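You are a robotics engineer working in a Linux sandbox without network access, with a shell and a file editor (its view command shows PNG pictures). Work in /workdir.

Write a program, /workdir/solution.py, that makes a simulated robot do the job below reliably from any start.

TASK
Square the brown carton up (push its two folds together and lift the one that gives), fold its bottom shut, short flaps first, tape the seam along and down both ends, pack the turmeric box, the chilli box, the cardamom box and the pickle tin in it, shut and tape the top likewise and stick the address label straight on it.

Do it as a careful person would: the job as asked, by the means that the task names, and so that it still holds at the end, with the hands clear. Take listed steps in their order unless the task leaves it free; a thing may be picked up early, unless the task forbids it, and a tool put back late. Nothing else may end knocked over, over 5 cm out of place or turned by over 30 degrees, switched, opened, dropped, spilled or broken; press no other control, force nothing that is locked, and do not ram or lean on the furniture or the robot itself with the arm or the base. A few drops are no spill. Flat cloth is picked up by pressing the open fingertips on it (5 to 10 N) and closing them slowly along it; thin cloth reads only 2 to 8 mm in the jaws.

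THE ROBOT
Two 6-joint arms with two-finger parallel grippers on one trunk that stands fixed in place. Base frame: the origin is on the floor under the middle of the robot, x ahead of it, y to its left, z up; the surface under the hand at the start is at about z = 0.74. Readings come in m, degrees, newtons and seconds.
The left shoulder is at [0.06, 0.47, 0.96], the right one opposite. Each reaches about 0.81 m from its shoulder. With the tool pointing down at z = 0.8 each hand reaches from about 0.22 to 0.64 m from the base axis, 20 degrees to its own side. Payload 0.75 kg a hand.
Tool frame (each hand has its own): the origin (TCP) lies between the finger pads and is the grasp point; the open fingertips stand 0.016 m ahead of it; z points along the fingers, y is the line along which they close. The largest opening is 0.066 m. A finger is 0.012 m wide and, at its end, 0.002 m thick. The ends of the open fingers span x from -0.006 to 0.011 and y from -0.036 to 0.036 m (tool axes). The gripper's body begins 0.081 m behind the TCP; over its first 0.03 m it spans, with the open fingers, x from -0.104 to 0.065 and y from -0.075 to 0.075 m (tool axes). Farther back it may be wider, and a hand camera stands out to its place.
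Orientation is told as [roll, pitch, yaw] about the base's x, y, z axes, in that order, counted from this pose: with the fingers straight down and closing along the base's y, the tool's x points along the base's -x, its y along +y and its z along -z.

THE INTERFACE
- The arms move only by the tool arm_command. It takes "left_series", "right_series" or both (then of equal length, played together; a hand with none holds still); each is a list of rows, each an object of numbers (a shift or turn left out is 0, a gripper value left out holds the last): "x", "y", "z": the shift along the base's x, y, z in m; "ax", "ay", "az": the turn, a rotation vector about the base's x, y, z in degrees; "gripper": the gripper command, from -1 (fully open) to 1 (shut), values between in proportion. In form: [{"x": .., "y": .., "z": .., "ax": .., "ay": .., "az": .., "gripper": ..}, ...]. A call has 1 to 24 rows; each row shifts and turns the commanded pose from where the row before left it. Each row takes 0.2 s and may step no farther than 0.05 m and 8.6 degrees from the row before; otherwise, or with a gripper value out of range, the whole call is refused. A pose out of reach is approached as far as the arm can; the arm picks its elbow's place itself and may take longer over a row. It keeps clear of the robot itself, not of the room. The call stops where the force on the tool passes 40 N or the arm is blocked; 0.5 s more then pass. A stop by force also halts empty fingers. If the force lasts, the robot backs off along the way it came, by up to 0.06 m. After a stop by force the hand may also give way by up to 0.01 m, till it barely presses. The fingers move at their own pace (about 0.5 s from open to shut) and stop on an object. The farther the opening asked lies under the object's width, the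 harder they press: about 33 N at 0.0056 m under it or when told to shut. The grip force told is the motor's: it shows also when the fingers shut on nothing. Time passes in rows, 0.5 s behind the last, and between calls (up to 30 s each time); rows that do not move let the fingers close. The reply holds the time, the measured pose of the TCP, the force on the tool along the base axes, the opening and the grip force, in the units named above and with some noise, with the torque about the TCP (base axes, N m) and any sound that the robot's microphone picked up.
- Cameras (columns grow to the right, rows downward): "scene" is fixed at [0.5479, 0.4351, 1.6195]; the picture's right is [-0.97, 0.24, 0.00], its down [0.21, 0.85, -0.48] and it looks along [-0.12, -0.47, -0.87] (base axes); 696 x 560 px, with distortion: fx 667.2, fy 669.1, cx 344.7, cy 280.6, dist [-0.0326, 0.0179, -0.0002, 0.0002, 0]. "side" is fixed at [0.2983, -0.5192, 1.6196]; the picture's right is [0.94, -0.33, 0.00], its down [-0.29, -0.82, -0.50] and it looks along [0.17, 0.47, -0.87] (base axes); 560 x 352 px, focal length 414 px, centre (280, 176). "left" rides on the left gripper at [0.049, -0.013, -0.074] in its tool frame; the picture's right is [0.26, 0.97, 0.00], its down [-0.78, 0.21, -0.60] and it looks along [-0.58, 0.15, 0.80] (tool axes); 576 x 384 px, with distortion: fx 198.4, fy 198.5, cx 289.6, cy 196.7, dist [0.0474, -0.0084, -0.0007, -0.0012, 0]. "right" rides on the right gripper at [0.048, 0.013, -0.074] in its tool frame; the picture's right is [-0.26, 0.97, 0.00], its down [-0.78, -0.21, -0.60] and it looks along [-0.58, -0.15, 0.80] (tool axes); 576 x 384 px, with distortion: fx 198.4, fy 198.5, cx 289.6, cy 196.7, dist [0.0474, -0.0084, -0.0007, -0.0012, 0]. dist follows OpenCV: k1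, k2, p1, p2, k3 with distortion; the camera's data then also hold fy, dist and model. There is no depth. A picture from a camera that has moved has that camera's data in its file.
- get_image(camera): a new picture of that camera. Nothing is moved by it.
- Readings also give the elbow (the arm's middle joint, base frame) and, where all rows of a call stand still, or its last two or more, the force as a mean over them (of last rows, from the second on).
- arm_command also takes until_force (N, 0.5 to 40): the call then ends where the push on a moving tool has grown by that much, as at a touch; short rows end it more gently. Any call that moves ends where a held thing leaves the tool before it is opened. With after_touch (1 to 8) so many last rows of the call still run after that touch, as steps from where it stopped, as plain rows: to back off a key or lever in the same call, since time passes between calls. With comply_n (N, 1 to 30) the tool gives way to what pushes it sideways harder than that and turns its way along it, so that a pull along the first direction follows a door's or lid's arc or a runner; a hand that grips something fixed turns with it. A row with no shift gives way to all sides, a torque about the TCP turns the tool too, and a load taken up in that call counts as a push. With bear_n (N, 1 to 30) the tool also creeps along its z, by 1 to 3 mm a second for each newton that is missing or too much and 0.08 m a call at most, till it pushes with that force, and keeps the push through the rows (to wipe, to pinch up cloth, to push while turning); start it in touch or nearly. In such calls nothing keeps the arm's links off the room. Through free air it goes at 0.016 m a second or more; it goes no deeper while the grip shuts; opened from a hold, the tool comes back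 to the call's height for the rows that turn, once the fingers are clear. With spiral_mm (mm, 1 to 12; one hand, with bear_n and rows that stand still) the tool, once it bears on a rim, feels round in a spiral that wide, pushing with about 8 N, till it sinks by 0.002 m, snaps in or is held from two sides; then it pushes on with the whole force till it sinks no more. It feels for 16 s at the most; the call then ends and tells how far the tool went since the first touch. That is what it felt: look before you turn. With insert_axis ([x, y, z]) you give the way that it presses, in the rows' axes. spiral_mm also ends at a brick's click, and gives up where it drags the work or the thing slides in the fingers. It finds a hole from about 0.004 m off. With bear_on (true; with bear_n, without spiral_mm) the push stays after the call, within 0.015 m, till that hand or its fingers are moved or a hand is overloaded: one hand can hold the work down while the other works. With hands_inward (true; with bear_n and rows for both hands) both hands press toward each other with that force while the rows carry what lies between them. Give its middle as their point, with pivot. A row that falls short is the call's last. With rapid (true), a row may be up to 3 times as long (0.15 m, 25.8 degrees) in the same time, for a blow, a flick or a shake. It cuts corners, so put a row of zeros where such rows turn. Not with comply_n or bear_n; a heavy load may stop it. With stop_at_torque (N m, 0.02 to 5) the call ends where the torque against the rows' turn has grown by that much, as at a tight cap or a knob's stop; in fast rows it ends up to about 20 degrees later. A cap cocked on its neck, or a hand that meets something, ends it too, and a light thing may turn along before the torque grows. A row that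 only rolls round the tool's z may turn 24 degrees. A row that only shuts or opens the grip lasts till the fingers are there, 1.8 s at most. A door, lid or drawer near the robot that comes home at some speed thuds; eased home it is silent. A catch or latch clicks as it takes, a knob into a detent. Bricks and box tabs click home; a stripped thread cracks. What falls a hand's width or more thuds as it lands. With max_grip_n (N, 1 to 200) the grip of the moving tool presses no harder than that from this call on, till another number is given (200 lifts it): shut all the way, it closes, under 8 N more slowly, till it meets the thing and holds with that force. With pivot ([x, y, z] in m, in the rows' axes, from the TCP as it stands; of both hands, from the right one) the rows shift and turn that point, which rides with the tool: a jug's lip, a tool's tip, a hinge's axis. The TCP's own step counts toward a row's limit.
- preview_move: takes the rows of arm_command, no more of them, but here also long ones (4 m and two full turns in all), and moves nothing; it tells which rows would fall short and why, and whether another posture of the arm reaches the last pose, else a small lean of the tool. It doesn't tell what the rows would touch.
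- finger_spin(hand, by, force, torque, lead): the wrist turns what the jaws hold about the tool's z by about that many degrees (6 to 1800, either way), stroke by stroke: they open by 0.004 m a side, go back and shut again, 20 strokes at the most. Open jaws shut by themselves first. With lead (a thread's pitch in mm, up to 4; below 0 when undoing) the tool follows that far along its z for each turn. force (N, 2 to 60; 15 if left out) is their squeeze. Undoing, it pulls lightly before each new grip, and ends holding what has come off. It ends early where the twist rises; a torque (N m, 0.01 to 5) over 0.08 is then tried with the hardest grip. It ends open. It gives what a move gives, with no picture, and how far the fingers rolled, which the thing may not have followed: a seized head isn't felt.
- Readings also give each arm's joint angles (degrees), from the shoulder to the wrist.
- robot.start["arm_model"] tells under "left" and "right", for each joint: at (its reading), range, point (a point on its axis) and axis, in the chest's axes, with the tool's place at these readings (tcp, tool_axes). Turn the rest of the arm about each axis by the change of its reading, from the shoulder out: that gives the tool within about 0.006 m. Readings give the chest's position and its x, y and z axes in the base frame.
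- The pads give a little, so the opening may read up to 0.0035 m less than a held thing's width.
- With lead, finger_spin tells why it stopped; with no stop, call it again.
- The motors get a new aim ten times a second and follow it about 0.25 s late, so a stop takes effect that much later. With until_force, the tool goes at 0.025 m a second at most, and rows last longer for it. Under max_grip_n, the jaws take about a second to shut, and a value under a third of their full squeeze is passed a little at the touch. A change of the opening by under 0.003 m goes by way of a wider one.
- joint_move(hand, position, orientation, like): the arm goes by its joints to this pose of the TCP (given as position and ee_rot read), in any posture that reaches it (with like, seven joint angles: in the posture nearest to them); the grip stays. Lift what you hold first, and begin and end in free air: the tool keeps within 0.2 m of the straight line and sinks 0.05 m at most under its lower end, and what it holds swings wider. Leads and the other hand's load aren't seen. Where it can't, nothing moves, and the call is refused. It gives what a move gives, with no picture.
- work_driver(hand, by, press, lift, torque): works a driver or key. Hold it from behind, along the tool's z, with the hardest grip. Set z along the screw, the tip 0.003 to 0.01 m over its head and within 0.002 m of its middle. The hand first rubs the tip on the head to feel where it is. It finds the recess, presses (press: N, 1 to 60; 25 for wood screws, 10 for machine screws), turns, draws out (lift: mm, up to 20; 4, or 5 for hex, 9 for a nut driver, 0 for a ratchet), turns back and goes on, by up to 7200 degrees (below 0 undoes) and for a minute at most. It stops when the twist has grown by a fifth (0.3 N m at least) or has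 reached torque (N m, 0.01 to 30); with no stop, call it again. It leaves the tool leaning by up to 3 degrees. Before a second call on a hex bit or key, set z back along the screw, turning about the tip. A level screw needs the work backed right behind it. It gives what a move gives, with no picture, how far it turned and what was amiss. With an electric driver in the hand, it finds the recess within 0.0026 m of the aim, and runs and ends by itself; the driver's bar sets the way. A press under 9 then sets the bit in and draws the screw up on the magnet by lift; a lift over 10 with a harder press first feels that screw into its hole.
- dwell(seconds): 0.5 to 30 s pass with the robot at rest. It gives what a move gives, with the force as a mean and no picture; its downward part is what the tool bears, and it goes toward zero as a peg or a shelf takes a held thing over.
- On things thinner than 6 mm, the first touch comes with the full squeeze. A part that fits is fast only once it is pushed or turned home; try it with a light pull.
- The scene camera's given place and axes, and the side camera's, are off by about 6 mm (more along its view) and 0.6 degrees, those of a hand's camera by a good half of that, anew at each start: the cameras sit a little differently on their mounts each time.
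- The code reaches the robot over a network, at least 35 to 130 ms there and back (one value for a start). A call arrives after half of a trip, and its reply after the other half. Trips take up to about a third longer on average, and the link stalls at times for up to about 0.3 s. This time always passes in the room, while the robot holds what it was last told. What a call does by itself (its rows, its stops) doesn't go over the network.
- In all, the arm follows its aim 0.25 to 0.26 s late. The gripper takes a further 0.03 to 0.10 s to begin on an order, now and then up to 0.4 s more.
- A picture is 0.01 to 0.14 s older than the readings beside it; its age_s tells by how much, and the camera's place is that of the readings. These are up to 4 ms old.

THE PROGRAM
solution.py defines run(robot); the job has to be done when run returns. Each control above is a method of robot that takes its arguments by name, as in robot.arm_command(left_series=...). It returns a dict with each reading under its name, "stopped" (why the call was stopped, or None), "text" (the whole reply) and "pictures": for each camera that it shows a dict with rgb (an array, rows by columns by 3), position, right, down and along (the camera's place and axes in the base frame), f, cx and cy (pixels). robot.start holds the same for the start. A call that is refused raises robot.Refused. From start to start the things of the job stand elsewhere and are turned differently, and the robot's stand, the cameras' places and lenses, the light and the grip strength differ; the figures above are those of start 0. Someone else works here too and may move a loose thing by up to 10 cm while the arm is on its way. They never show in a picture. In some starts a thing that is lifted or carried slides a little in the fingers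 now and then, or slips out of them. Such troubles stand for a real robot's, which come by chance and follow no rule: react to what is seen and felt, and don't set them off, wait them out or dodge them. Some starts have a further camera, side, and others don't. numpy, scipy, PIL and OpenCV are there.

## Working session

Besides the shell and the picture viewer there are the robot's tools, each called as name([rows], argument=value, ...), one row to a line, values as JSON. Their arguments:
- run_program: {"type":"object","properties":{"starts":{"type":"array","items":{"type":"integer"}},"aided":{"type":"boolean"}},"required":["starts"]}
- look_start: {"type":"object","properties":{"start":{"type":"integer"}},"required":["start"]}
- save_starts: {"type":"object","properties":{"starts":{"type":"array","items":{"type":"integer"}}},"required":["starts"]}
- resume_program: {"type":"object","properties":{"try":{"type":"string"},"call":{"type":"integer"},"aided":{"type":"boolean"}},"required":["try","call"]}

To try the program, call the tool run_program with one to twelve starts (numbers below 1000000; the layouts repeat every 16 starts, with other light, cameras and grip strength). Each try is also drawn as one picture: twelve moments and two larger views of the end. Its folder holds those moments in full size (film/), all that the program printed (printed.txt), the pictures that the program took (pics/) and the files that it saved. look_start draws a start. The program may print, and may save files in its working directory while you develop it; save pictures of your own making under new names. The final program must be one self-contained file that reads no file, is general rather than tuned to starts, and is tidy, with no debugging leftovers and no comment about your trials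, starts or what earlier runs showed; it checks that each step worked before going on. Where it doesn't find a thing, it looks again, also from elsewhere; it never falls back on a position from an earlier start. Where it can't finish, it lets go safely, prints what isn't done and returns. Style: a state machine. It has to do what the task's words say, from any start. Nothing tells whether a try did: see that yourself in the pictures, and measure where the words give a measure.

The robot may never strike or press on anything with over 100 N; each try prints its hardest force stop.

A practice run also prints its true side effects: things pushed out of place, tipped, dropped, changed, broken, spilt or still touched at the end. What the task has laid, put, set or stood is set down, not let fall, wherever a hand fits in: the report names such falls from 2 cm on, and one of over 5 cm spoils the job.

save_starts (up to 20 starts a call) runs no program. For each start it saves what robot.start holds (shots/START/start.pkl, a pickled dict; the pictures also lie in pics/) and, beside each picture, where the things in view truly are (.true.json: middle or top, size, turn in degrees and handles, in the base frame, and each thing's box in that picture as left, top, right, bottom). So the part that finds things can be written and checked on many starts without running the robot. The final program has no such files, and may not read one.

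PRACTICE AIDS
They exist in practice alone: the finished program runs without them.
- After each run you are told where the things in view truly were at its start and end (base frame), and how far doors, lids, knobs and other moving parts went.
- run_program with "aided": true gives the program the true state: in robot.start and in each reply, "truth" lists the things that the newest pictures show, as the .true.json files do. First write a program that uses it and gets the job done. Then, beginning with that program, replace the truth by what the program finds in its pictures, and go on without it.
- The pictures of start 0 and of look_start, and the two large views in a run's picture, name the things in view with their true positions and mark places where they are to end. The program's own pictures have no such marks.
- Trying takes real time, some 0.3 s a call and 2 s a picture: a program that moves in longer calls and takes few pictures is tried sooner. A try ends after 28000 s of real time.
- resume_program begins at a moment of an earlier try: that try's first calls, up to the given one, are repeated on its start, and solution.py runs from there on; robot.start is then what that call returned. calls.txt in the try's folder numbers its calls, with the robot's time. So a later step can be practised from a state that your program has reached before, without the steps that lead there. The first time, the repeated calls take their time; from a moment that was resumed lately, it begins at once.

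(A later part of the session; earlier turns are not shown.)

```bash
cd /workdir && sed -n 1,400p src/60_job.py
```

```text
# ---------------------------------------------------------------- the goods

class GoodsWork(Bench):
    """Picking the goods up and putting them down."""
    HOLDS = [Hold(tilt, aside, roll) for tilt in (0, 20, 38) for aside in (0, -12, 12, -22, 22) for roll in (0, 180)]

    @staticmethod
    def way_down(good, hold):
        """From where the hand's camera sees a good, over it, to the grip."""
        grip = good.grasp(hold)
        return [good.grasp(hold, 0.035, WIDE).shifted(-grip.axes[:, 2] * 0.035), good.grasp(hold, 0.035), grip]

    @staticmethod
    def wrist_down(q):
        return q[4] > 0

    def room_at(self, arm, good, hold):
        first, _, grip = self.way_down(good, hold)
        beyond = grip.shifted(unit(grip.place - arm.shoulder) * 0.005 - UP * 0.003)
        if not any(map(self.wrist_down, arm.postures(beyond))):
            return -1
        return arm.room_along([first, grip], self.obstacles(good.name, "table"), fitting=self.wrist_down)

    def lift_good(self, arm, turned, hold):
        """Pick up a good, turned as given, where it is seen to lie; False if it no longer lies about there."""
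        body, good = self.body, self.things[turned.name]
        good.become(turned)
        body.approach(arm, [self.way_down(good, hold)], good.name, self.wrist_down)
        if self.see(good.name, arm) > 0.012:
            return False
        _, above, grip = self.way_down(good, hold)
        body.move_one(arm, above, step=0.015)
        body.correct(arm)
        body.move_one(arm, grip, step=0.008)
        body.move_one(arm, Goal(opening=0))
        if abs(arm.width - good.size[1]) > 0.007:
            raise Trouble("the %s is not in the jaws" % good.name)
        hand, good.fallen = arm.hand, False
        arm.hold(self.things.pop(good.name), 1.2, np.c_[(good.balls()[:, :3] - hand.place) @ hand.axes, np.full(3, 0.022)])
        self.grip = hold
        body.move_one(arm, good.grasp(hold, 0.065), step=0.02)
        return True

    def put_down(self, arm, spot):
        body = self.body
        body.approach(arm, [[spot.grasp(self.grip, 0.05), spot.grasp(self.grip)]], spot.name, self.wrist_down)
        body.move_one(arm, spot.grasp(self.grip, -0.002), step=0.012)
        arm.hold(None)
        self.things[spot.name] = spot
        body.move_one(arm, Goal(opening=WIDE))
        body.move_one(arm, spot.grasp(self.grip, 0.065), step=0.02)

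    def free_spots(self, good):
        """Places on the table for a good, each with the room round it."""
        boxes, table = self.obstacles(good.name, "table"), self.table
        for x in np.arange(table.near + 0.05, 0.57, 0.02):
            for y in np.arange(table.left - 0.045, -0.06, -0.02):
                for yaw in [good.yaw] + [bearing(vec(x, y, 0) - arm.shoulder) for arm in self.arms]:
                    spot = replace(good, x=x, y=y, yaw=yaw)
                    room = clearance(spot.balls(), boxes)
                    if room > 0.016:
                        yield room, spot

    def grips(self, arm, good):
        """The ways to take a good, each with its room; best first."""
        found = [(min(self.room_at(arm, turned, hold), 0.015) - (hold.tilt + 3 * abs(hold.aside)) / 1e4, turned, hold)
                 for turned in good.turns() for hold in self.HOLDS if not (good.round and hold.aside)]
        return sorted((grip for grip in found if grip[0] > -0.014), key=lambda grip: -grip[0])[:10]

    def relocate(self, good, spots):
        """Take a good to the first of the spots that a hand can take it to; False if there is none."""
        for arm, other in (self.arms, self.arms[::-1]):
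            for _, turned, hold in self.grips(arm, good):
                ends = (end for spot in spots for end in sorted(spot.turns(), key=lambda s: abs(wrap(s.yaw - turned.yaw)))[:2])
                end = next((end for end in ends if self.room_at(arm, end, hold) > 0.008), None)
                if end:
                    self.body.rest(other)
                    if self.lift_good(arm, turned, hold):
                        self.put_down(arm, end)
                    return True
        return False

    @staticmethod
    def in_the_way(good, keep_out, margin):
        balls, boxes = keep_out
        return min(clearance(balls, good.boxes()), clearance(good.balls(), boxes)) < margin

    def park(self, goods, keep_out):
        """Put one of the goods where it is not in the way, or else nearer to the left hand."""
        for good in sorted(goods, key=lambda g: -g.y):
            spots = [spot for _, spot in sorted(self.free_spots(good),
                                                key=lambda pair: norm(pair[1].foot - good.foot) / 8 - min(pair[0], 0.035))]
            for margin in (0.028, 0.018):
                if self.relocate(good, [spot for spot in spots if not self.in_the_way(spot, keep_out, margin)][:120]):
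                    return True
            reach = min(norm(good.foot - self.left.shoulder) - 0.05, 0.66)
            if self.relocate(good, [spot for spot in spots if norm(spot.foot - self.left.shoulder) < reach][:120]):
                return True
        return False

    def packing_grip(self, good, hold):
        """The good, turned as the right hand best takes it for packing; None where it cannot."""
        room, turned = max(((min(self.room_at(self.right, turned, hold), 0.02) - abs(wrap(turned.yaw - 65)) / 1e5, turned)
                            for turned in good.turns()), key=lambda grip: grip[0])
        return turned if room > 0.006 else None

    def hand_over(self, goods, hold):
        """Put one of the goods where the right hand can take it."""
        handy = vec(self.carton.x - 0.03, 0.03, self.table.height)
        for good in goods:
            spots = sorted(self.free_spots(good), key=lambda pair: norm(pair[1].foot - handy) - min(pair[0], 0.05))
            if self.relocate(good, [spot for _, spot in spots[:150] if self.room_at(self.right, spot, hold) > 0.014]):
                return True
        return False

    def put_inside(self, along, side):
        """Set the good in the right hand on the carton's floor, beside its near or far wall."""
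        body, arm, c, good = self.body, self.right, self.carton, self.right.held

        def inside(short, out, lift):
            axes = turn(-c.along * 24 * side) @ leaning(c.along, self.grip.tilt)
            return Goal(c.at(along - short, out * side, good.grip_height + 0.008 - c.DEPTH + lift) + axes @ FINGERTIP, axes)
        self.reach_one("carton", arm, lambda: [[inside(0.015, 0.029, up) for up in (0.2, 0)]], fitting=self.wrist_down)
        body.move(right=inside(0.015, 0.029, 0.13), step=0.025)
        body.correct(arm)
        body.move(right=[inside(0.015, 0.029, 0.055), inside(0.015, 0.038, 0.04), inside(0.015, 0.038, 0.01),
                         inside(0, 0.038, 0.006), inside(0, 0.038, 0)], step=0.01, may_stop=True)
        if arm.width < 0.02:
            raise Trouble("the %s has slipped out" % good.name)
        if arm.now.place[2] > inside(0, 0, c.DEPTH - good.size[2] - 0.016).place[2]:
            raise Trouble("the %s does not go down" % good.name)
        arm.hold(None)
        body.move(right=Goal(opening=min(good.size[1] + 0.012, WIDE)))
        body.move(right=[inside(0.008, 0.034, 0.04), inside(0.012, 0.034, 0.2)], step=0.02)


# ---------------------------------------------------------------- the carton

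class CartonWork(Bench):
    """Moving, squaring, folding and turning the carton."""

    @property
    def work_place(self):
        """Where the carton is shut and taped: well on the table and in reach of both hands."""
        if isinstance(self.carton, Carton) and self.carton.upright:
            return Carton(0.436, -0.145, 27, self.table.height)
        return Carton(np.clip(self.table.near + 0.115, 0.41, 0.427), -0.19, 27, self.table.height)

    @property
    def packing_place(self):
        return Carton(0.44, -0.22, 0, self.table.height, upright=True)

    @property
    def holding(self):
        """The left hand pressing the long flaps down, a finger on each."""
        c = self.carton
        return Goal(c.at(0.074, 0, 0.007), leaning(-c.along, 42), WIDE, -UP * 16 - c.along * 2)

    @staticmethod
    def at_fold(flat, arm, along, up, tilt):
        return Goal(flat.at(along, -0.01, up), leaning(arm.sign * flat.along, tilt), 0.05)

    def squaring_way(self, flat, arm, beyond=0.0):
        """Where a hand goes while it opens the flat carton."""
        left = ((0.256, 0.04, 18), (0.256, 0.002, 18), (0.234 - beyond, 0.002, 18), (0.24, 0.01, 36),
                (0.242, 0.014, 45), (0.244, 0.017, 54))
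        right = (-0.186, 0.04, 22), (-0.186, 0.004, 22), (-0.128, 0.055, 17), (-0.09, 0.15, 10), (0.07, 0.17, 22)
        return [self.at_fold(flat, arm, *step) for step in (left if arm is self.left else right)]

    def goods_keep_out(self, site):
        """Balls round the left hand, and boxes round the carton, while it is opened at a site and stood up."""
        hand = [self.left.balls(q, 0.05) for goal in self.squaring_way(site, self.left)[1::3]
                for q in self.left.postures(goal)[:1]]
        swept = [site.with_values(values).patch()[1] for values in np.linspace(self.carton.values, site.values, 4)[1:]]
        standing = self.work_place.patch()[1]._replace(half=vec(0.11, 0.19, 0.3))
        return np.vstack(hand), ([] if site is self.carton else swept) + [standing]

    def suits(self, site, margin):
        """Whether the carton can be opened at a site once the goods are out of the way."""
        fixed = self.obstacles("carton", "table", *GOODS)
        rim = np.array([(*site.at(along, ahead, 0.02), 0) for along in np.linspace(-0.17, 0.24, 15) for ahead in (0, 0.1365)])
        return (min(site.at(along, 0, 0)[0] for along in (-0.17, 0.24)) > self.table.near + 0.04 + margin
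                and abs(site.yaw) < 22 and clearance(rim, fixed) > 0.008 + margin
                and all(arm.room_along(self.squaring_way(site, arm, 1.5 * margin), fixed, 12 + 300 * margin) > margin / 2
                        and any(arm.room_along(path[:2], fixed, 12) > 0.002 + margin / 2
                                for path, _ in self.tube_grips(Tube(*site.values, site.table, 70), arm))
                        for arm in self.arms))

    def squaring_site(self):
        """The site for opening the carton that takes the least dragging and clearing, and the goods in its way."""
        flat, best = self.carton, None
        moves = [vec(x / 50, y / 50, 0) for x in range(-8, 4) for y in range(-7, 9)]
        for effort, move in sorted(((norm(m) + 0.03 * m.any(), m) for m in moves), key=lambda pair: pair[0]):
            site, margin = (flat.with_values(flat.values + move), 0.01) if effort else (flat, 0)
            if (best is None or effort < best[0]) and self.suits(site, margin):
                keep_out = self.goods_keep_out(site)
                goods = [good for good in self.goods if self.in_the_way(good, keep_out, 0.005 + margin)]
                effort += sum(1 if good.name in self.stuck else 0.05 for good in goods)
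                if best is None or effort < best[0]:
                    best = effort, site, goods
        if not best:
            raise Trouble("there is no room to open the carton")
        return best[1:]

    def drag_flat(self, site):
        """Press the open fingertips on the middle of the flat carton and slide it to a site."""
        flat = self.carton

        def plan():
            middle = flat.at(0.03, 0, 0.014)
            shift = site.at(0.03, 0, 0.014) - middle
            for tilt in (0, 15, 28):
                on = Goal(middle, leaning(heading(bearing(middle - self.right.shoulder)), tilt), WIDE)
                sliding = on.pushing(unit(shift) * 4 - UP * 12)
                yield [on.shifted(UP * 0.05), on, on.pushing(-UP * 12), sliding, sliding.shifted(shift),
                       on.shifted(shift), on.shifted(shift + UP * 0.06)]
        self.body.move(right=self.reach_one("carton", self.right, plan)[1:], step=0.008)
        flat.become(site)
        self.see("carton")

    def open_flat(self):
        """Push the folds together till the carton buckles, and lift the right one."""
        body, flat = self.body, self.carton
        left, right = (partial(self.at_fold, flat, arm) for arm in self.arms)

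        def span():
            return norm(self.left.now.place - self.right.now.place)
        self.reach_both(lambda arm: [self.squaring_way(flat, arm)])
        body.move([left(0.256, 0.002, 18), left(0.244, 0.002, 18)], right(-0.186, 0.004, 22), step=0.008)
        body.move(right=right(-0.148, 0.006, 22), step=0.004)
        shut = span()
        body.move(left(0.236, 0.017, 52), right(-0.128, 0.055, 17), step=0.003)
        for more in (0.006, 0.014, 0.022):
            body.move(left(0.238 - more / 2, 0.018, 54 + more * 200), right(-0.128 + more, 0.075, 25), step=0.004)
            if shut - span() > 0.007:
                break
        else:
            body.move([left(0.244, 0.004, 18), left(0.256, 0.004, 18)],
                      [right(-0.16, 0.006, 22), right(-0.186, 0.006, 22)], step=0.006)
            raise Trouble("the carton did not open")

    def at_folds(self, corner, lift, gap=0.0):
        """Both hands at the folds of the carton opened so far; past square its left fold rises."""
        flat, tipped = self.carton, max(corner - 90, 0)
        along = flat.LONG * (1 - cos(tipped)) - flat.SHORT * cos(corner - tipped) - 0.005 - gap
        return (self.at_fold(flat, self.left, flat.LONG + 0.003 + gap, lift + flat.LONG * sin(tipped), 53),
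                self.at_fold(flat, self.right, along, lift / 2 - 0.004 + flat.SHORT * sin(corner - tipped), 10 + tipped / 4))

    def bend_square(self, start):
        """Bend the carton as far past square as it goes, so that it stays open, and let it spring back."""
        flat = self.carton
        self.move_both([self.at_folds(corner, 0.018) for corner in np.linspace(start, 139, 9)], step=0.01)
        self.move_both([self.at_folds(corner, 0.006) for corner in (120, 105, 90, 80)], step=0.012)
        self.things["carton"] = Tube(flat.x, flat.y, flat.yaw, flat.table, 72)
        self.body.move([self.left.by(flat.along * 0.02 + UP * up) for up in (0, 0.05)],
                       [self.right.by(-flat.along * 0.02 + UP * up) for up in (0.008, 0.05)], step=0.012)
        self.see("carton")

    @staticmethod
    def at_end(arm, middle, along, tilt, roll, gap=0.0, slant=0, opening=0.06):
        """A hand that presses both fingertips on its end of the carton, or stands off from it by a gap."""
        inwards = arm.sign * along
        axes = about_z(-arm.sign * slant) @ leaning(inwards, tilt) @ about_z(arm.sign * roll)
        return Goal(middle - inwards * (Carton.LENGTH / 2 + 0.002 + gap), axes, opening, NONE if gap else inwards * 4.5)

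    def carry_carton(self, plan, new):
        """Follow a plan that closes in on the carton, carries it till it stands as `new` does, and lets it go."""
        pairs = self.reach_both(plan)
        self.move_both(pairs[1:3], step=0.006)
        self.move_both(pairs[3:-2], step=0.012)
        self.things["carton"] = new
        self.move_both(pairs[-2:], step=0.006)
        self.body.move(*(arm.first_possible([[arm.back(0.03)], [arm.goal]]) for arm in self.arms))
        self.see("carton")

    def tube_grips(self, tube, arm):
        """Ways to press the opened carton square between level hands, one finger over the other, and to lift it."""
        middle = tube.at(tube.LONG / 2, 0, 0.123 + arm.sign * 0.005)
        overhang = max(arm.sign * tube.SHORT * cos(tube.corner), 0)
        for slant, roll in product((0, 18, 32), (-90, 90)):
            yield [self.at_end(arm, middle + UP * up, tube.along, 90, roll, gap, slant)
                   for up, gap in ((0, 0.025 + overhang), (0, 1e-4), (0, 0), (0.04, 0))], roll

    def stand_up(self):
        """Stand the opened carton on its top flaps."""
        tube, new = self.carton, self.work_place

        def plan(arm):
            goal = partial(self.at_end, arm)
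            last = new.foot + new.across * (0.034 + arm.sign * 0.005) + UP * tube.HALF_HEIGHT
            high = new.foot + vec(0.01, 0, 0.21)
            for gripping, roll in self.tube_grips(tube, arm):
                rolling = carried(goal(high + UP * arm.sign * 0.005, LEFT, 90, roll), high, (NONE, LEFT * 90))
                yield gripping + rolling + [goal(last + UP * up, new.along, 75, roll + 90, gap)
                                            for up, gap in ((0.03, 0), (0, 0), (0, 0.02))]
        self.carry_carton(plan, new)

    def shift_carton(self, place):
        """Take the carton by its ends, square it, and put it at a place. A hand that cannot face its end slants, shut."""
        c = self.carton
        place = replace(place, yaw=np.clip(place.yaw, c.yaw - 35, c.yaw + 35))

        def plan(arm):
            first = c.at(0, 0, -0.03)
            last, facing = first + place.foot - c.foot, heading(c.yaw + c.corner)
            first = first + (facing - c.along) * arm.sign * c.LENGTH / 2
            for slant, tilt in product((0, 25, 50), (65, 50, 80, 40)):
                goal = partial(self.at_end, arm, slant=slant, opening=0.002 if slant else 0.06)
                yield [step.pushing(step.push * (1.4 if c.upright else 0.6)) for step in
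                       [goal(first + UP * up, facing, tilt, 0, gap) for up, gap in ((0, 0.03), (0, 1e-4), (0, 0), (0.01, 0))]
                       + [goal(last + UP * up, place.along, tilt, 0, gap) for up, gap in ((0.01, 0), (0, 0), (0, 0.025))]]
        if self.body.choose(self.left, plan(self.left), "carton"):
            self.carry_carton(plan, replace(c, x=place.x, y=place.y, yaw=place.yaw, corner=90))
        else:
            self.push_to_the_left()

    def push_to_the_left(self):
        c = self.carton
        way = self.reach_one("carton", self.right, lambda: [
            [self.at_end(self.right, c.at(0, 0, -0.04), c.along, tilt, 0, gap) for gap in (0.03, -0.06, -0.03)]
            for tilt in (50, 40, 65)])
        self.body.move(right=way[1:], step=0.008)
        c.x, c.y, _ = c.at(0.06, 0, 0)
        self.see("carton")

    def bring_back(self, place):
        """Bring the carton back to a place if it has strayed from it; tells whether it had."""
        strayed = norm(self.carton.foot - place.foot) > 0.04 or abs(self.carton.yaw - place.yaw) > 12
        if strayed:
            self.shift_carton(place)
        return strayed

    def fold_short_flaps(self):
        """Fold both in; the left hand stays on its flap, and the right one creases its own so that it stays down."""
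        body, c = self.body, self.carton

        def arc(arm, angle):
            return Goal(c.at(-arm.sign * (0.123 - 0.06 * sin(angle)), 0, 0.006 * sin(angle) + 0.06 * cos(angle)),
                        leaning(arm.sign * c.along, 63 - 13 * arm.sign), 0.06)
        self.move_both(self.reach_both(lambda arm: [[arc(arm, a) for a in (-20, 0, 20, 45, 65, 82)]])[1:], step=0.01)
        c.flaps[:2] = 94, max(c.flaps[1], 52)
        on = Goal(c.at(0.08, 0.04, 0.01))
        body.move(left=[Goal(c.at(0.1, 0, 0.05)), Goal(c.at(0.1, 0.04, 0.05), None, 0.035), Goal(c.at(0.082, 0.04, 0.025)),
                        on, on.pushing(-UP * 7)], step=0.012)
        body.move(right=[arc(self.right, 112), Goal(c.at(-0.07, 0, 0.04)), Goal(c.at(-0.11, 0, 0.09))], step=0.015)
        creasing = self.reach_one("carton", self.right, lambda: [[
            Goal(c.at(-0.12, 0.015, 0.06), leaning(c.across, 15), WIDE),
            Goal(c.at(-0.118, 0.015, 0)), Goal(c.at(-0.12, 0.015, -0.03))]])
        body.move(right=creasing[1:], step=0.01)
        body.move(right=Goal(opening=0))
        creased = self.right.width < 0.012
        c.flaps[1] = 91
        body.move(right=Goal(opening=WIDE))
        body.move(right=[Goal(c.at(-0.118, 0.015, 0.03)), Goal(c.at(-0.15, 0, 0.09))])
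        if not creased:
            raise Trouble("the right short flap is not creased")

    def crease_long_flap(self, arm):
        """The right hand takes the near flap by its right end, the left the far flap by its left end, and folds it."""
        body, c, flap = self.body, self.carton, 2 if arm is self.right else 3

        def grip(side, angle, out=0.06, opening=None):
            spoke = UP * cos(angle) + arm.sign * c.across * sin(angle)
            return Goal(c.at(-arm.sign * 0.088, -arm.sign * c.WIDTH / 2, c.STEP) + spoke * out,
                        tool_axes(arm.sign * c.along, side * spoke), opening)
        folding = self.reach_one("carton", arm, lambda: [
            [grip(side, c.flaps[flap], 0.12, 0.04)] + [grip(side, a) for a in np.linspace(c.flaps[flap], 72, 13)]
            for side in (-1, 1)])[1:]
        body.move_one(arm, folding[0], step=0.015)
        body.move_one(arm, Goal(opening=0))
        if not 0.001 < arm.width < 0.006:
            raise Trouble("the long flap is not in the jaws")
        body.move_one(arm, folding[1:])
        c.flaps[flap] = 70
        return [goal for goal in folding[::-1] if abs(goal.axes[2, 0]) < cos(35)]

    def fold_long_flaps(self):
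        """Fold both in, till they lie under the left hand's fingers."""
        body, c = self.body, self.carton
        self.crease_long_flap(self.right)
        if self.left.push.any():
            body.move(left=[self.left.by(UP * 0.025), Goal(c.at(0.16, 0.04, 0.06))], step=0.02)
        body.move(left=self.crease_long_flap(self.left))
        body.move(left=Goal(opening=0.025))
        body.move(left=self.left.back(0.06))
        c.flaps[[0, 3]] = 88, 36
        arcs = [[Goal(c.at(along, 0.055 - 0.056 * sin(a), 0.006 + 0.056 * cos(a)), self.holding.axes, WIDE,
                      -(c.across * cos(a) + UP * sin(a)) * push) for a, push in ((25, 0), (40, 2), (55, 4), (72, 5))]
                for along in (0.074, 0.082, 0.09)]
        body.move(left=body.approach(self.left, [[arc[0].shifted(UP * 0.05)] + arc for arc in arcs])[1:], step=0.008)
        body.move(right=Goal(opening=0.012))
        body.move(right=self.right.by(-c.along * 0.045), step=0.012)

    def press_long_flaps(self):
        """Come down with the left hand on long flaps that have been folded before."""
        self.body.rest(self.right)
        way = self.reach_one("carton", self.left, lambda: [[self.holding.shifted(UP * up).pushing(NONE) for up in (0.078, 0)]])
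        self.body.move(left=way[1], step=0.008)

    def hold_long_flaps(self):
```

```bash
cd /workdir && sed -n 400,760p src/60_job.py
```

```text
    def hold_long_flaps(self):
        self.body.move(left=self.holding, step=0.008)
        self.carton.flaps[:] = 89, 91, 85, 85
        self.see("carton")
        if self.carton.flaps[2:].min() < 70:
            raise Trouble("the long flaps are not down")

    def turn_over(self):
        """Take the carton by its ends, roll it over in the air and stand it on its bottom for packing."""
        c, new = self.carton, self.packing_place

        def plan(arm):
            goal, roll = partial(self.at_end, arm), 90 + arm.sign * 90
            first, last = c.at(0, 0, -0.068), new.at(0, 0, 0.068 - c.DEPTH)
            high, tilt = (c.foot + new.foot) / 2 + UP * 0.21, 66 - arm.sign * 11
            yield ([goal(first, c.along, tilt, roll, gap) for gap in (0.03, 1e-4, 0)]
                   + [goal(first + UP * 0.03, c.along, tilt + 5, roll)]
                   + [goal(high, new.along, 90, roll - rolled) for rolled in (0, 90, 180)]
                   + [goal(last + UP * up, new.along, 45 + up * 100, roll - 180, gap)
                      for up, gap in ((0.05, 0), (0, 0), (0, 0.02))])
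        c.turning = True
        self.carry_carton(plan, new)


# ---------------------------------------------------------------- the tape

class TapeWork(Bench):
    """Taking the tape gun, drawing it along the seam and putting it back."""
    # Postures with its nose down; held any flatter, its weight turns it in the jaws.
    HANGING = vec(10, 6, 91, -88, 105, 97), vec(0, -15, 112, -78, -30, 78)
    # Its lean and skew on the left end, where the hand comes near the robot's platform; the flattest first.
    SLANTS = (92, 0), (86, 0), (86, 8), (80, 0), (80, 8), (76, 8), (72, 8), (66, 8), (54, 8)

    @staticmethod
    def wrist_for_gun(q):
        return q[4] > 0 and q[5] > 0

    def gun_grips(self, gun, droop=0.0):
        """Ways down to the gun's handle, and up again with its nose trailing on the table till it hangs."""
        first = gun.frame.at(gun.GRIP)
        last = vec(0.39, min(first[1], -0.55), first[2])
        for aside in range(0, 25, 4):
            yaw, path = gun.yaw + aside, []
            for a in range(0, 73, 12):
                nose = heading(yaw + (bearing(last - self.right.shoulder) + 73 - yaw) * (a / 72) ** 1.5)
                tilt = a + 4 - droop * a / 72
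                path.append(Goal(first + (last - first) * min(a / 48, 1) + UP * (0.197 * sin(a) - 0.02 * (1 - cos(a))),
                                 tool_axes(-nose * sin(tilt) - UP * cos(tilt), nose)))
            yield [Goal(first + UP * 0.07, path[0].axes, 0.05)] + path + [Goal(path[-1].place + UP * 0.06)]

    def seat_gun(self, gun, slip):
        self.jaws = gun.in_jaws(slip)
        self.right.hold(gun, gun.WEIGHT, [(*self.jaws.at(ball[:3]), ball[3]) for ball in gun.BALLS])

    def take_gun(self):
        body, arm, gun = self.body, self.right, self.things["gun"]
        if isinstance(gun, FallenGun):
            raise Trouble("the tape gun was not found")
        arm.point = NONE
        path = self.reach_one("gun", arm, partial(self.gun_grips, gun), fitting=self.wrist_for_gun)
        body.move(right=path[1], step=0.012)
        body.move(right=Goal(opening=0))
        if not 0.015 < arm.width < 0.03:
            raise Trouble("the tape gun is not in the jaws")
        self.gun_home = self.gun_home or replace(gun)
        self.seat_gun(self.things.pop("gun"), np.zeros(6))
        arm.weight = gun.WEIGHT / 2
        body.move(right=path[2:], step=0.02)
        arm.weight = gun.WEIGHT
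        for q in self.HANGING:
            body.swing(arm, q)

    def put_gun_back(self, droop=0.0):
        """Lay it down at its place; till the top is shut, no nearer than leaves the hand room for the flaps."""
        body, arm, place = self.body, self.right, replace(self.gun_home)
        if not self.carton.upright:
            place.y = min(place.y, -0.545)
        for q in self.HANGING[::-1] if arm.aim[4] < 0 else ():
            body.swing(arm, q)
        arm.point = NONE
        chosen = body.choose(arm, self.gun_grips(place, droop), "carton", self.wrist_for_gun)
        if not chosen:
            raise Trouble("the tape gun's place is out of reach")
        path, q = chosen
        body.swing(arm, plan_lines({arm: path}, {arm: q})[-1][arm][0])
        body.correct(arm)
        body.move(right=[goal.shifted(UP * 0.01) for goal in path[-2:0:-1]], step=0.015)
        arm.hold(None)
        self.things["gun"] = place
        body.move(right=path[1], step=0.004)
        body.move(right=Goal(opening=0.05))
        body.move(right=path[0], step=0.02)
        arm.point = FINGERTIP

    def tip_fallen_gun(self):
        """Push it from its edge onto its side plate."""
        gun = self.things["gun"]

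        def plan():
            hub = gun.frame.at(gun.BALLS[2, :3])
            for tilt in (0, 20):
                axes = leaning(heading(bearing(hub - self.right.shoulder)), tilt)
                yield [Goal(hub + gun.frame.axes[:, 2] * out + UP * up, axes, 0.002)
                       for out, up in ((0.06, 0.13), (0.06, 0.036), (-0.025, 0.036), (-0.025, 0.13))]
        self.body.move(right=self.reach_one("gun", self.right, plan)[1:], step=0.008)

    def pick_up_fallen_gun(self):
        """Take it by the handle's end, so that it swings nose down between the jaws, and lay it down at its place."""
        body, arm, gun, home = self.body, self.right, self.things["gun"], self.gun_home
        end, length, nose = vec(-0.03, 0, 0), 0.278, heading(home.yaw)
        high = vec(0.4, -0.55, home.table + length + 0.05)

        def lifting():
            for tilt, aside in product((0, 20, -20), (0, 12, -12)):
                first = gun.foot + gun.frame.axes @ end + UP * 0.023
                towards = heading(gun.yaw + gun.roll + aside)
                yield [Goal(first + UP * 0.09, leaning(towards, tilt), 0.05), Goal(first), Goal(first + UP * 0.1),
                       Goal(high, leaning(towards, 0))]

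        def laying(short):
            last = home.frame.at(end)
            return [Goal(last + nose * (length * (1 - cos(a)) - short * min(a / 30, 1)) + UP * (length * sin(a) + up),
                         leaning(nose, a * 0.55))
                    for a, up in [(74, 0.04)] + [(a, -0.003) for a in np.linspace(74, 0, 9)]] + [Goal(last + UP * 0.08)]
        arm.point = NONE
        path = self.reach_one("gun", arm, lifting, fitting=lambda q: q[4] > 0)
        body.move(right=path[1], step=0.012)
        body.move(right=Goal(opening=0))
        if not 0.015 < arm.width < 0.03:
            raise Trouble("the tape gun is not in the jaws")
        arm.hold(self.things.pop("gun"), gun.WEIGHT, (0, 0, 0.17, 0.06))
        body.move(right=path[2:], step=0.015)
        path = body.approach(arm, map(laying, (0, 0.04, 0.08, 0.12)), "gun", lambda q: q[4] > 0)
        body.move(right=path[1:-2], step=0.012)
        arm.hold(None)
        self.things["gun"] = FallenGun(*home.values, home.table)
        body.move(right=path[-2], step=0.006)
        body.move(right=Goal(opening=0.05))
        body.move(right=path[-1], step=0.02)
        arm.point = FINGERTIP

    def see_gun_in_hand(self):
        """See how the gun sits in the jaws, and make its roller the hand's working point."""
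        arm, hand = self.right, self.right.hand
        found = fit(lambda values: arm.held.solids(hand.carrying(Gun.in_jaws(values))), np.zeros(6),
                    (0.006, 0.001, 0.004, 1, 6, 1), self.eyes.look(*self.arms), (0.02, 0.015, 0.01, 0.005, 0.003))
        if found.support < 0.25 or arm.width < 0.015:
            raise Trouble("the tape gun does not sit in the jaws")
        self.seat_gun(arm.held, found.values)
        arm.point = self.jaws.at(Gun.ROLLER)

    def roller(self, along, up, lean, push_along=0.0, push_up=0.0, skew=0):
        """The gun with its roller in the seam's plane, flat to the card, and its handle leaning towards the left end."""
        c = self.carton
        nose = -UP * cos(lean) - c.along * sin(lean)
        axes = np.column_stack([nose, np.cross(-c.across, nose), -c.across])
        axes = about_z((c.corner - 90) * abs(sin(lean))) @ turn(c.along * skew) @ axes
        return Goal(c.at(along, 0, up), axes @ self.jaws.axes.T, None, c.along * push_along + UP * push_up)

    def roll_up(self, push):
        """Up the right end and over its edge.

        Rolling wrenches the gun in the jaws unless it lies nearly flat. Where the table leaves no room for that, it dabs.
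        """
        if self.carton.upright:
            steps = [(along, up, lean, force) for up, lean in ((-0.03, -64), (-0.019, -71), (-0.009, -77))
                     for along, force in ((-0.14, 0), (-0.136, push), (-0.14, 0))][:-1]
        else:
            steps = [(-0.136, -0.038, -84, push), (-0.136, -0.008, -84, push, 1)]
        steps = [(-0.16, *steps[0][1:3]), *steps, (-0.134, 0.01, -84, 4, 1), (-0.128, 0.03, -84)]
        return [self.roller(*step) for step in steps]

    def roll_down(self, push, first=0):
        """Over the left edge to a stand-off, onto that end, down it, and away over the blade; from its first-th step on."""
        def way(lean, skew):
            roller, skewed = self.roller, partial(self.roller, skew=skew)
            low = skewed(0.136, max(-0.016 - lean / 3100, -0.043), lean, -push, -1.5)
            return [roller(0.124, 0.018, 8, 2, -8), roller(0.14, 0.02, 14, 2), roller(0.162, 0.02, 25), roller(0.162, 0.002, 50),
                    skewed(0.149, -0.011, lean), skewed(0.136, -0.011, lean, -push, -1), low, low.pushing(NONE),
                    roller(0.14, -0.038, 38), roller(0.16, -0.05, 14), roller(0.19, -0.055, 14), roller(0.195, 0.06, 20)]
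        return self.right.first_possible([way(*slant)[first:] for slant in self.SLANTS], self.obstacles("carton"))

    def hold_beside_seam(self):
        """The left hand makes way for the gun and holds the carton down by its far flap, well inside its corner."""
        body, c = self.body, self.carton
        on = Goal(c.at(0.065, 0.063, 0.011))
        aside = self.left.first_possible(
            [Goal(c.at(0.08, 0, 0.03)), Goal(c.at(0.09, 0.067, 0.035), leaning(-heading(c.yaw + slant), 63), 0.01),
             on.shifted(UP * 0.009), on.pushing(-UP * 18), Goal(c.at(0.053, 0.063, 0))] for slant in range(46, 75, 2))
        body.move(left=aside[:2])
        body.correct(self.left)
        body.move(left=aside[2:4], step=0.01)

    def tape_right_end(self, push):
        body = self.body
        self.reach_one("carton", self.right, lambda: [self.roll_up(push)])
        for harder in (0, 2.5):
            self.see_gun_in_hand()
            way, body.heard = self.roll_up(push + harder), ""
            body.move(right=way[0], step=0.01)
            body.correct(self.right)
            body.move(right=way[1:], step=0.005)
            if "rip" in body.heard:
                return
            body.move(right=self.right.by(-self.carton.along * 0.035))
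        raise Trouble("the tape does not take on the right end")

    def land_roller(self, along):
        """Bring the roller down on the seam; gives how high it then rides over the rim."""
        self.body.move(right=self.roller(along, 0.03, 8), step=0.01)
        self.body.correct(self.right)
        self.body.move(right=[self.roller(along, 0.018, 8), self.roller(along + 0.003, 0.018, 8, 1, -9)], step=0.005)
        return self.right.now.place[2] - self.carton.rim

    def tape_seam(self, push):
        body, c, arm, roller = self.body, self.carton, self.right, self.roller
        body.move(right=[roller(-0.12, 0.034, 8), roller(-0.106, 0.032, 8)])
        self.see_gun_in_hand()
        top = self.land_roller(-0.106)
        if top < 0.006:
            raise Trouble("the roller slid off the edge")
        body.move(right=[roller(along, top, 7, 1, -4.5 - push) for along in (-0.1, -0.015)], step=0.008)
        self.see_gun_in_hand()
        if abs((arm.now.place - c.foot) @ c.across) > 0.006:
            body.move(right=[arm.by(NONE), arm.by(UP * 0.012)], step=0.006)
            self.land_roller(-0.018)
        self.hold_beside_seam()
        body.move(right=[roller(along, top, 7, 1, -4.5 - push) for along in (-0.005, 0.1)], step=0.008)

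    def tape_left_end(self, push):
        """Roll down it and cut; tells whether the tape has snapped before the cut."""
        body, left = self.body, self.left
        body.move(right=self.roll_down(push)[:4], step=0.006)
        self.see_gun_in_hand()
        way = self.roll_down(push, 3)
        body.move(right=way[:2], step=0.006)
        body.correct(self.right)
        body.move(left.goal.pushing(left.push + self.carton.along * 3), way[2], step=0.004)
        snapped = "snap" in body.heard
        body.move(right=way[3], step=0.005)
        body.move(right=way[4:], step=0.012)
        return snapped

    def draw_tape(self, push):
        """Lay one strip up the right end, along the seam and down the left end; tells whether it snapped on the way."""
        self.tape_right_end(push)
        self.body.heard = ""
        self.tape_seam(push)
        snapped = self.tape_left_end(push)
        self.carton.flaps[:] = 90
        self.body.move(left=[self.left.by(NONE), self.left.by(UP * 0.02), self.left.back(0.1)])
        self.body.rest(self.left)
        return snapped

    def tape_gaps(self):
        """Look at both ends and the seam; gives the places that show bare card where the tape belongs."""
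        c = self.carton
        for arm in self.arms:
            self.body.approach(arm, [[Goal(c.at(-arm.sign * 0.155, 0, 0.05), leaning(arm.sign * c.along, tilt), WIDE)]
                                     for tilt in (28, 35, 42, 50)])
        views = self.eyes.look(*self.arms)
        if not self.recognise("carton", views) or not self.carton.taped:
            raise Trouble("the tape does not hold the flaps")
        c = self.carton
        top, end = c.STEP + c.BOARD / 2, (c.LENGTH + c.BOARD) / 2
        places = {"the right end": ([(-end, up) for up in np.linspace(-0.028, -0.006, 6)], -c.along),
                  "the left end": ([(end, up) for up in np.linspace(-0.028, -0.006, 6)], c.along),
                  "the seam": ([(along, top) for along in np.linspace(-0.11, 0.11, 18)], UP)}
        gaps = []
        for name, (spots, outwards) in places.items():
            points = np.array([[c.at(along, across, up) for across in (-0.045, -0.01, 0.01, 0.045)] for along, up in spots])
            steps = np.fmax.reduce([view.tint_step(points, outwards) for view in views])
            if np.sum(steps < np.fmax.reduce(steps / 3, initial=0.035)) > 1:
                gaps.append(name)
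        return gaps


# ---------------------------------------------------------------- the label

class LabelWork(Bench):
    """Taking the label from the feeder and sticking it on the near top flap."""

    @staticmethod
    def label_grip(middle, yaw, skew, side, back, up):
        """The fingers, nearly level, on the free end of a label that lies flat at `middle`."""
        return Goal(middle - heading(yaw) * (0.043 + back) + UP * up,
                    tool_axes(heading(yaw + skew) * cos(15) - UP * sin(15), heading(yaw + skew + 90 * side)))

    def label_spot(self, along=0.0):
        return self.carton.at(along, -0.041, Carton.STEP + Carton.BOARD / 2)

    def laying(self, hold):
        """The hand's way down with the label, and away from it."""
        return [self.label_grip(self.label_spot(), self.carton.yaw - 90, *hold, back, up) for back, up in
                ((-0.011, 0.08), (-0.011, 0.048), (-0.005, 0.03), (-0.002, 0.016), (0.038, 0.016), (0.07, 0.056))]

    def take_label(self):
        body, arm, feeder = self.body, self.left, self.things["feeder"]

        def plan(hold):
            way = [self.label_grip(feeder.foot + UP * feeder.HEIGHT, feeder.yaw, *hold, back, up)
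                   for back, up in ((0.035, 0), (0, 0), (0.015, 0.012), (0.04, 0.07))]
            return [[way[0]._replace(opening=0.03)] + way[1:]]
        holds = [(skew, side) for skew in (0, -20, 20, -35) for side in (1, -1)]
        rooms = [arm.room_along(plan(hold)[0], self.obstacles("feeder", "table"), 0)
                 if body.choose(arm, [self.laying(hold)], "carton") else -1 for hold in holds]
        hold = holds[np.argmax(np.minimum(rooms, 0.008))]
        towards = heading(bearing(feeder.foot - arm.shoulder))
        self.reach_one("feeder", arm, lambda: [[Goal(feeder.foot + UP * 0.17 - towards * back, leaning(towards, 35), WIDE)]
                                               for back in (0.04, 0.08)])
        path = body.approach(arm, plan(hold), "feeder")
        body.move(left=path[1], step=0.008)
        body.move(left=Goal(opening=0))
        body.move(left=path[2:], step=0.008)
        arm.hold("label", 0.0, (0, 0, 0.075, 0.04))
        self.grip = hold

    def see_label(self, root, yaw, spread):
        """Fit the label's shift, droop and turn about a point near its free end."""
        def build(values):
            axes = about_z(yaw + values[4]) @ about_y(values[3])
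            return [("paper", Box(root + values[:3] + axes[:, 0] * 0.043, axes, Feeder.LABEL / 2))]
        return fit(build, np.zeros(5), spread, self.eyes.look(self.right), (0.03, 0.016, 0.008, 0.004))

    def stick_label(self, hold):
        """Lay it down, hold it with the right hand while the left lets go, and press it on; gives how askew it is."""
        body, c = self.body, self.carton

        def dab(along):
            on = Goal(self.label_spot(along), leaning(c.along, 15), 0.05)
            return [on.shifted(UP * 0.015), on, on.pushing(-UP * 8)]
        watching = Goal(self.label_spot(-0.06) + UP * 0.16, leaning(c.along, 35), WIDE)
        body.approach(self.right, [[watching]])
        laying = self.reach_one("carton", self.left, lambda: [self.laying(hold)])
        seen = self.see_label(self.left.now.place, c.yaw - 90, (0.005, 0.005, 0.003, 15, 8))
        if seen.support < 0.3:
            self.left.hold(None)
            raise Trouble("the label is not in the jaws")
        if seen.sure:
            laying = [Goal(goal.place - seen.values[:3] * vec(1, 1, 0), about_z(-seen.values[4]) @ goal.axes)
                      for goal in laying]
        body.move(left=laying[:-2], step=0.005)
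        body.approach(self.right, [[dab(-0.03)[0].shifted(UP * 0.03)] + dab(-0.03)])
        body.move(right=dab(-0.03), step=0.008)
        self.left.hold(None)
        body.move(left=Goal(opening=0.012))
        body.move(left=laying[-2], step=0.004)
        body.move(left=laying[-1])
        lifted = dab(-0.03)[0]
        for along in (-0.048, -0.012, 0.008, 0.028, 0.048):
            body.move(right=[lifted] + dab(along), step=0.01)
            lifted = dab(along)[0]
        body.move(right=[lifted, watching.shifted(-UP * 0.06)])
        body.rest(self.left)
        self.see("carton")
        seen = self.see_label(self.label_spot(0.043), c.yaw - 90, (0.015, 0.015, 0.001, 1, 10))
        return abs(seen.values[4]) if seen.sure else None
```

```bash
cd /workdir && cat src/50_bench.py src/10_geometry.py
```

```text
# ---------------------------------------------------------------- the bench

class Bench:
    """The robot, what it knows of the things before it, and how it keeps that up to date."""
    # Pairs of postures, left and right, that look at the table with the joints turned far apart.
    TOUR = np.array([((70, -13, 142, -86, 29, -69), (34, -1, 122, 37, 33, 46)),
                     ((75, 13, 116, -65, 50, -76), (-41, -31, 162, 71, 49, 138)),
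                     ((76, 22, 102, -65, 45, -83), (-64, 10, 143, 57, 89, 89)),
                     ((7, 19, 106, 63, 62, -137), (-49, 17, 126, 60, 91, 84)),
                     ((39, 47, 46, 2, 91, -32), (66, -1, 126, -51, 56, -7)),
                     ((61, 11, 99, -2, 32, 13), (65, -4, 123, -48, 44, -105)),
                     ((-4, 21, 115, 77, 71, 100), (30, 31, 65, -8, 91, -79)),
                     ((-6, 22, 96, 66, 86, 80), (-20, 24, 93, 45, 92, -85))], float)
    # Such pairs that pass over the standing carton.
    HIGH_TOUR = np.array([((40, 0, 80, 0, 112, 0), (-10, 0, 78, 0, 112, 0)),
                          ((20, 22, 55, 0, 108, -70), (32, 0, 78, 0, 114, 0)),
                          ((62, 24, 50, 0, 112, 60), (12, 22, 52, 0, 110, -75))], float)

    def __init__(self, robot):
        self.body = Body(robot, self.obstacles)
        self.left, self.right = self.arms = self.body.arms
        self.eyes = Eyes(self.body)
        self.table = Table(TABLE, 0.2, 0.6)
        self.things = {}
        self.missed = None  # the thing that a close look did not show

    @property
    def carton(self):
        return self.things["carton"]

    @property
    def goods(self):
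        """Those that lie on the table."""
        return [thing for name, thing in self.things.items() if name in GOODS]

    def obstacles(self, *but):
        """Boxes round the robot's platform, the table and the things on it."""
        boxes = [PLATFORM]
        if "table" not in but:
            boxes.append(Box(vec(0.8, 0, self.table.height - 0.1), np.eye(3), vec(0.6, 1.2, 0.1)))
        return boxes + [box for name, thing in self.things.items() if name not in but for box in thing.boxes()]

    def tour(self, stops):
        """Views from all round; the hands have to be high."""
        rest = Body.REST, Body.REST
        self.body.swing_both(*rest)
        views = self.eyes.look(*self.arms)
        for number, postures in enumerate(stops):
            self.body.swing_both(*postures)
            views += self.eyes.look(*self.arms, fixed=number % 3 == 2)
        self.body.swing_both(*rest)
        return views + self.eyes.look()

    def survey(self):
        """Find all things and, by the flat carton and them, the true places of the hands and cameras."""
        eyes, views = self.eyes, self.tour(self.TOUR)
        eyes.balance(views, eyes.grid(((0.34, 0.6), (-0.7, 0.35)), TABLE))
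        flat = eyes.guesses(Flat(0, 0, 0, TABLE), views, Flat.AREA)[0]
        things, _ = eyes.calibrate([flat], views, (0.06, 0.04, 0.02, 0.01, 0.005))
        nowhere = 0, 0, 0, things[0].table
        wanted = {"feeder": Feeder(*nowhere), "gun": Gun(*nowhere), **{name: Good(*nowhere, name) for name in GOODS}}
        missing = []
        for name, thing in wanted.items():
            thing, found = eyes.search(thing, views, thing.AREA, [box for other in things for box in other.boxes()])
            things.append(thing)
            missing += [] if found.sure else [name]
        things, _ = eyes.calibrate(things, views, (0.006, 0.004, 0.003))
        for arm in self.arms:
            self.body.start_afresh(arm)
        missing += [] if eyes.refine(things[0], views, (0.003,))[1].support > 0.8 else ["carton"]
        if missing:
            raise Trouble("the %s was not found" % missing[-1])
        self.things = dict(zip(["carton", *wanted], things))
        self.table = eyes.find_table(things, views)

    def search(self, thing, views):
        """Search the views for a thing. A good may lie behind the carton, but in it only if it has fallen."""
        screens, others = [], []
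        if isinstance(thing, Good):
            screens = self.carton.boxes()
            others = self.obstacles(thing.name, "table", "carton") + ([] if thing.fallen else [self.carton.patch()[1]])
        for view in views:
            view.screens = screens
        return self.eyes.search(thing, views, thing.surroundings(), others)

    def update(self, name, views):
        """Find a thing anew in the views; gives how far it has moved, or None if they do not show it."""
        thing = self.things[name]
        seen, found = self.search(thing, views)
        return thing.become(seen) if found.sure else None

    def recognise(self, name, views):
        """Find a thing anew in the views, in whatever form it now has; tells whether they show it."""
        seen, found = max((self.search(form, views) for form in self.things[name].forms()),
                          key=lambda pair: pair[1].merit * pair[1].support)
        if found.sure:
            self.things[name] = seen
        return found.sure

    def see(self, name, *arms):
        """Look for a thing from these hands and the fixed cameras; gives how far it has moved.

        One that does not show from here even after a look round has found it is taken to lie as found.
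        """
        moved = self.update(name, self.eyes.look(*(arms or self.arms)))
        if name == self.missed:
            self.missed = None
        elif moved is None:
            self.missed = name
            raise Trouble("the %s is not in sight" % name)
        return moved or 0.0

    def look_round(self):
        """Find all things anew; gives the names of those that do not show."""
        views = self.tour(self.HIGH_TOUR)
        lost = [name for name in self.things if not self.recognise(name, views)]
        if self.missed in lost:
            self.missed = None
        return lost

    def reach(self, name, plans, **options):
        """Take hands to the start of the best path that their plans offer for a thing, following it if it has moved."""
        for _ in range(3):
            paths = {arm: self.body.approach(arm, plan(), name, **options) for arm, plan in plans.items()}
            moved = self.see(name, *(() if name == "carton" else plans))
            if moved < 0.0015:
                return paths
            if moved < 0.015:
                return {arm: self.body.approach(arm, plan(), name, **options) for arm, plan in plans.items()}
        raise Trouble("the %s does not stay in place" % name)

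    def reach_one(self, name, arm, plan, **options):
        return self.reach(name, {arm: plan}, **options)[arm]

    def reach_both(self, plan):
        """As `reach`, for both hands at the carton; gives pairs of goals."""
        return list(zip(*self.reach("carton", {arm: partial(plan, arm) for arm in self.arms}).values()))

    def move_both(self, pairs, **options):
        self.body.move(*map(list, zip(*pairs)), **options)


"""Square up a flat carton, tape its bottom, pack it, tape its top and label it.

Lengths are in metres and angles in degrees, in the robot's base frame.
"""
from collections import Counter, namedtuple
from dataclasses import dataclass, field, replace
from functools import lru_cache, partial
from itertools import product

import cv2
import numpy as np
from scipy.spatial.transform import Rotation

AHEAD, LEFT, UP = np.eye(3)
NONE = np.zeros(3)


class Trouble(Exception):
    """A step did not work."""


# ---------------------------------------------------------------- geometry

def sin(angle):
    return np.sin(np.radians(angle))


def cos(angle):
    return np.cos(np.radians(angle))


def vec(*values):
    return np.array(values, float)


def norm(v):
    return float(np.linalg.norm(v))


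def unit(v):
    return np.asarray(v, float) / norm(v)


def heading(angle):
    return vec(cos(angle), sin(angle), 0)


def bearing(v):
    return float(np.degrees(np.arctan2(v[1], v[0])))


def wrap(angle, period=360):
    return (angle + period / 2) % period - period / 2


def turn(rotvec):
    return cv2.Rodrigues(np.radians(np.asarray(rotvec, float)))[0]


def rotvec(matrix):
    return np.degrees(Rotation.from_matrix(matrix).as_rotvec())


def about_y(angle):
    c, s = cos(angle), sin(angle)
    return np.array([[c, 0, s], [0, 1, 0], [-s, 0, c]])


def about_z(angle):
    c, s = cos(angle), sin(angle)
    return np.array([[c, -s, 0], [s, c, 0], [0, 0, 1]])


def tool_axes(along, camera_side):
    """The tool pointing `along`, with its camera towards `camera_side`."""
    z = unit(along)
    x = unit(camera_side - z * (camera_side @ z))
    return np.column_stack([x, np.cross(z, x), z])


def leaning(towards, tilt):
    """The tool tilted from straight down `towards` a level direction, camera underneath."""
    return tool_axes(towards * sin(tilt) - UP * cos(tilt), -towards * cos(tilt) - UP * sin(tilt))


class Frame(namedtuple("Frame", "place axes")):
    def at(self, point):
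        return self.place + self.axes @ point

    def carrying(self, other):
        return Frame(self.at(other.place), self.axes @ other.axes)


@lru_cache(maxsize=None)
def prism(sides):
    """The edges of the unit prism: their ends, and the outward normals of the two faces that meet there."""
    faces = [heading(360 * k / sides) for k in range(sides)]
    corners = [heading(360 * (k + 0.5) / sides) / cos(180 / sides) for k in range(sides)]
    edges = [(corners[k - 1] + up, corners[k] + up, faces[k], up) for k in range(sides) for up in (UP, -UP)]
    return np.array(edges + [(corners[k - 1] - UP, corners[k - 1] + UP, faces[k - 1], faces[k]) for k in range(sides)])


class Box(namedtuple("Box", "middle axes half sides", defaults=(4,))):
    """A box, or with many sides a cylinder about its third axis."""

    def at(self, local):
        return self.middle + (local * self.half) @ self.axes.T

    def local(self, points):
        return (points - self.middle) @ self.axes / self.half

    def distance(self, points):
        beyond = np.abs((points - self.middle) @ self.axes)
        if self.sides > 4:
            beyond[..., :2] = np.linalg.norm(beyond[..., :2], axis=-1, keepdims=True) * vec(1, 0)
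        beyond -= self.half
        return np.linalg.norm(np.maximum(beyond, 0), axis=-1) + np.minimum(beyond.max(axis=-1), 0)

    def hit(self, eye, points, limit=np.inf):
        """Whether the rays from the eye through the points meet the box, within `limit` times their distance."""
        start = self.local(eye)
        way = self.local(points) - start + 1e-12
        near, far = np.sort([(-1 - start) / way, (1 - start) / way], axis=0)
        return np.maximum(near.max(axis=-1), 0) < np.minimum(far.min(axis=-1), limit)

    def outline(self, eye, spacing):
        """Local places along the outline that the eye sees, and its directions there."""
        edges = prism(self.sides)
        facing = edges[:, 2:] @ self.local(eye) > 1
        starts, ends = np.moveaxis(edges[facing[:, 0] != facing[:, 1], :2], 1, 0)
        ways = self.at(ends) - self.at(starts)
        lengths = np.linalg.norm(ways, axis=1)
        run = np.arange(spacing / 2, lengths.sum(), spacing)
        edge = np.searchsorted(np.cumsum(lengths), run)
        left = (np.cumsum(lengths)[edge] - run) / lengths[edge]
        return ends[edge] + (starts - ends)[edge] * left[:, None], ways[edge] / lengths[edge, None]


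def clearance(balls, boxes):
    """The least gap between balls (rows of x, y, z, radius) and boxes."""
    return min((float((box.distance(balls[:, :3]) - balls[:, 3]).min()) for box in boxes), default=1.0)
```

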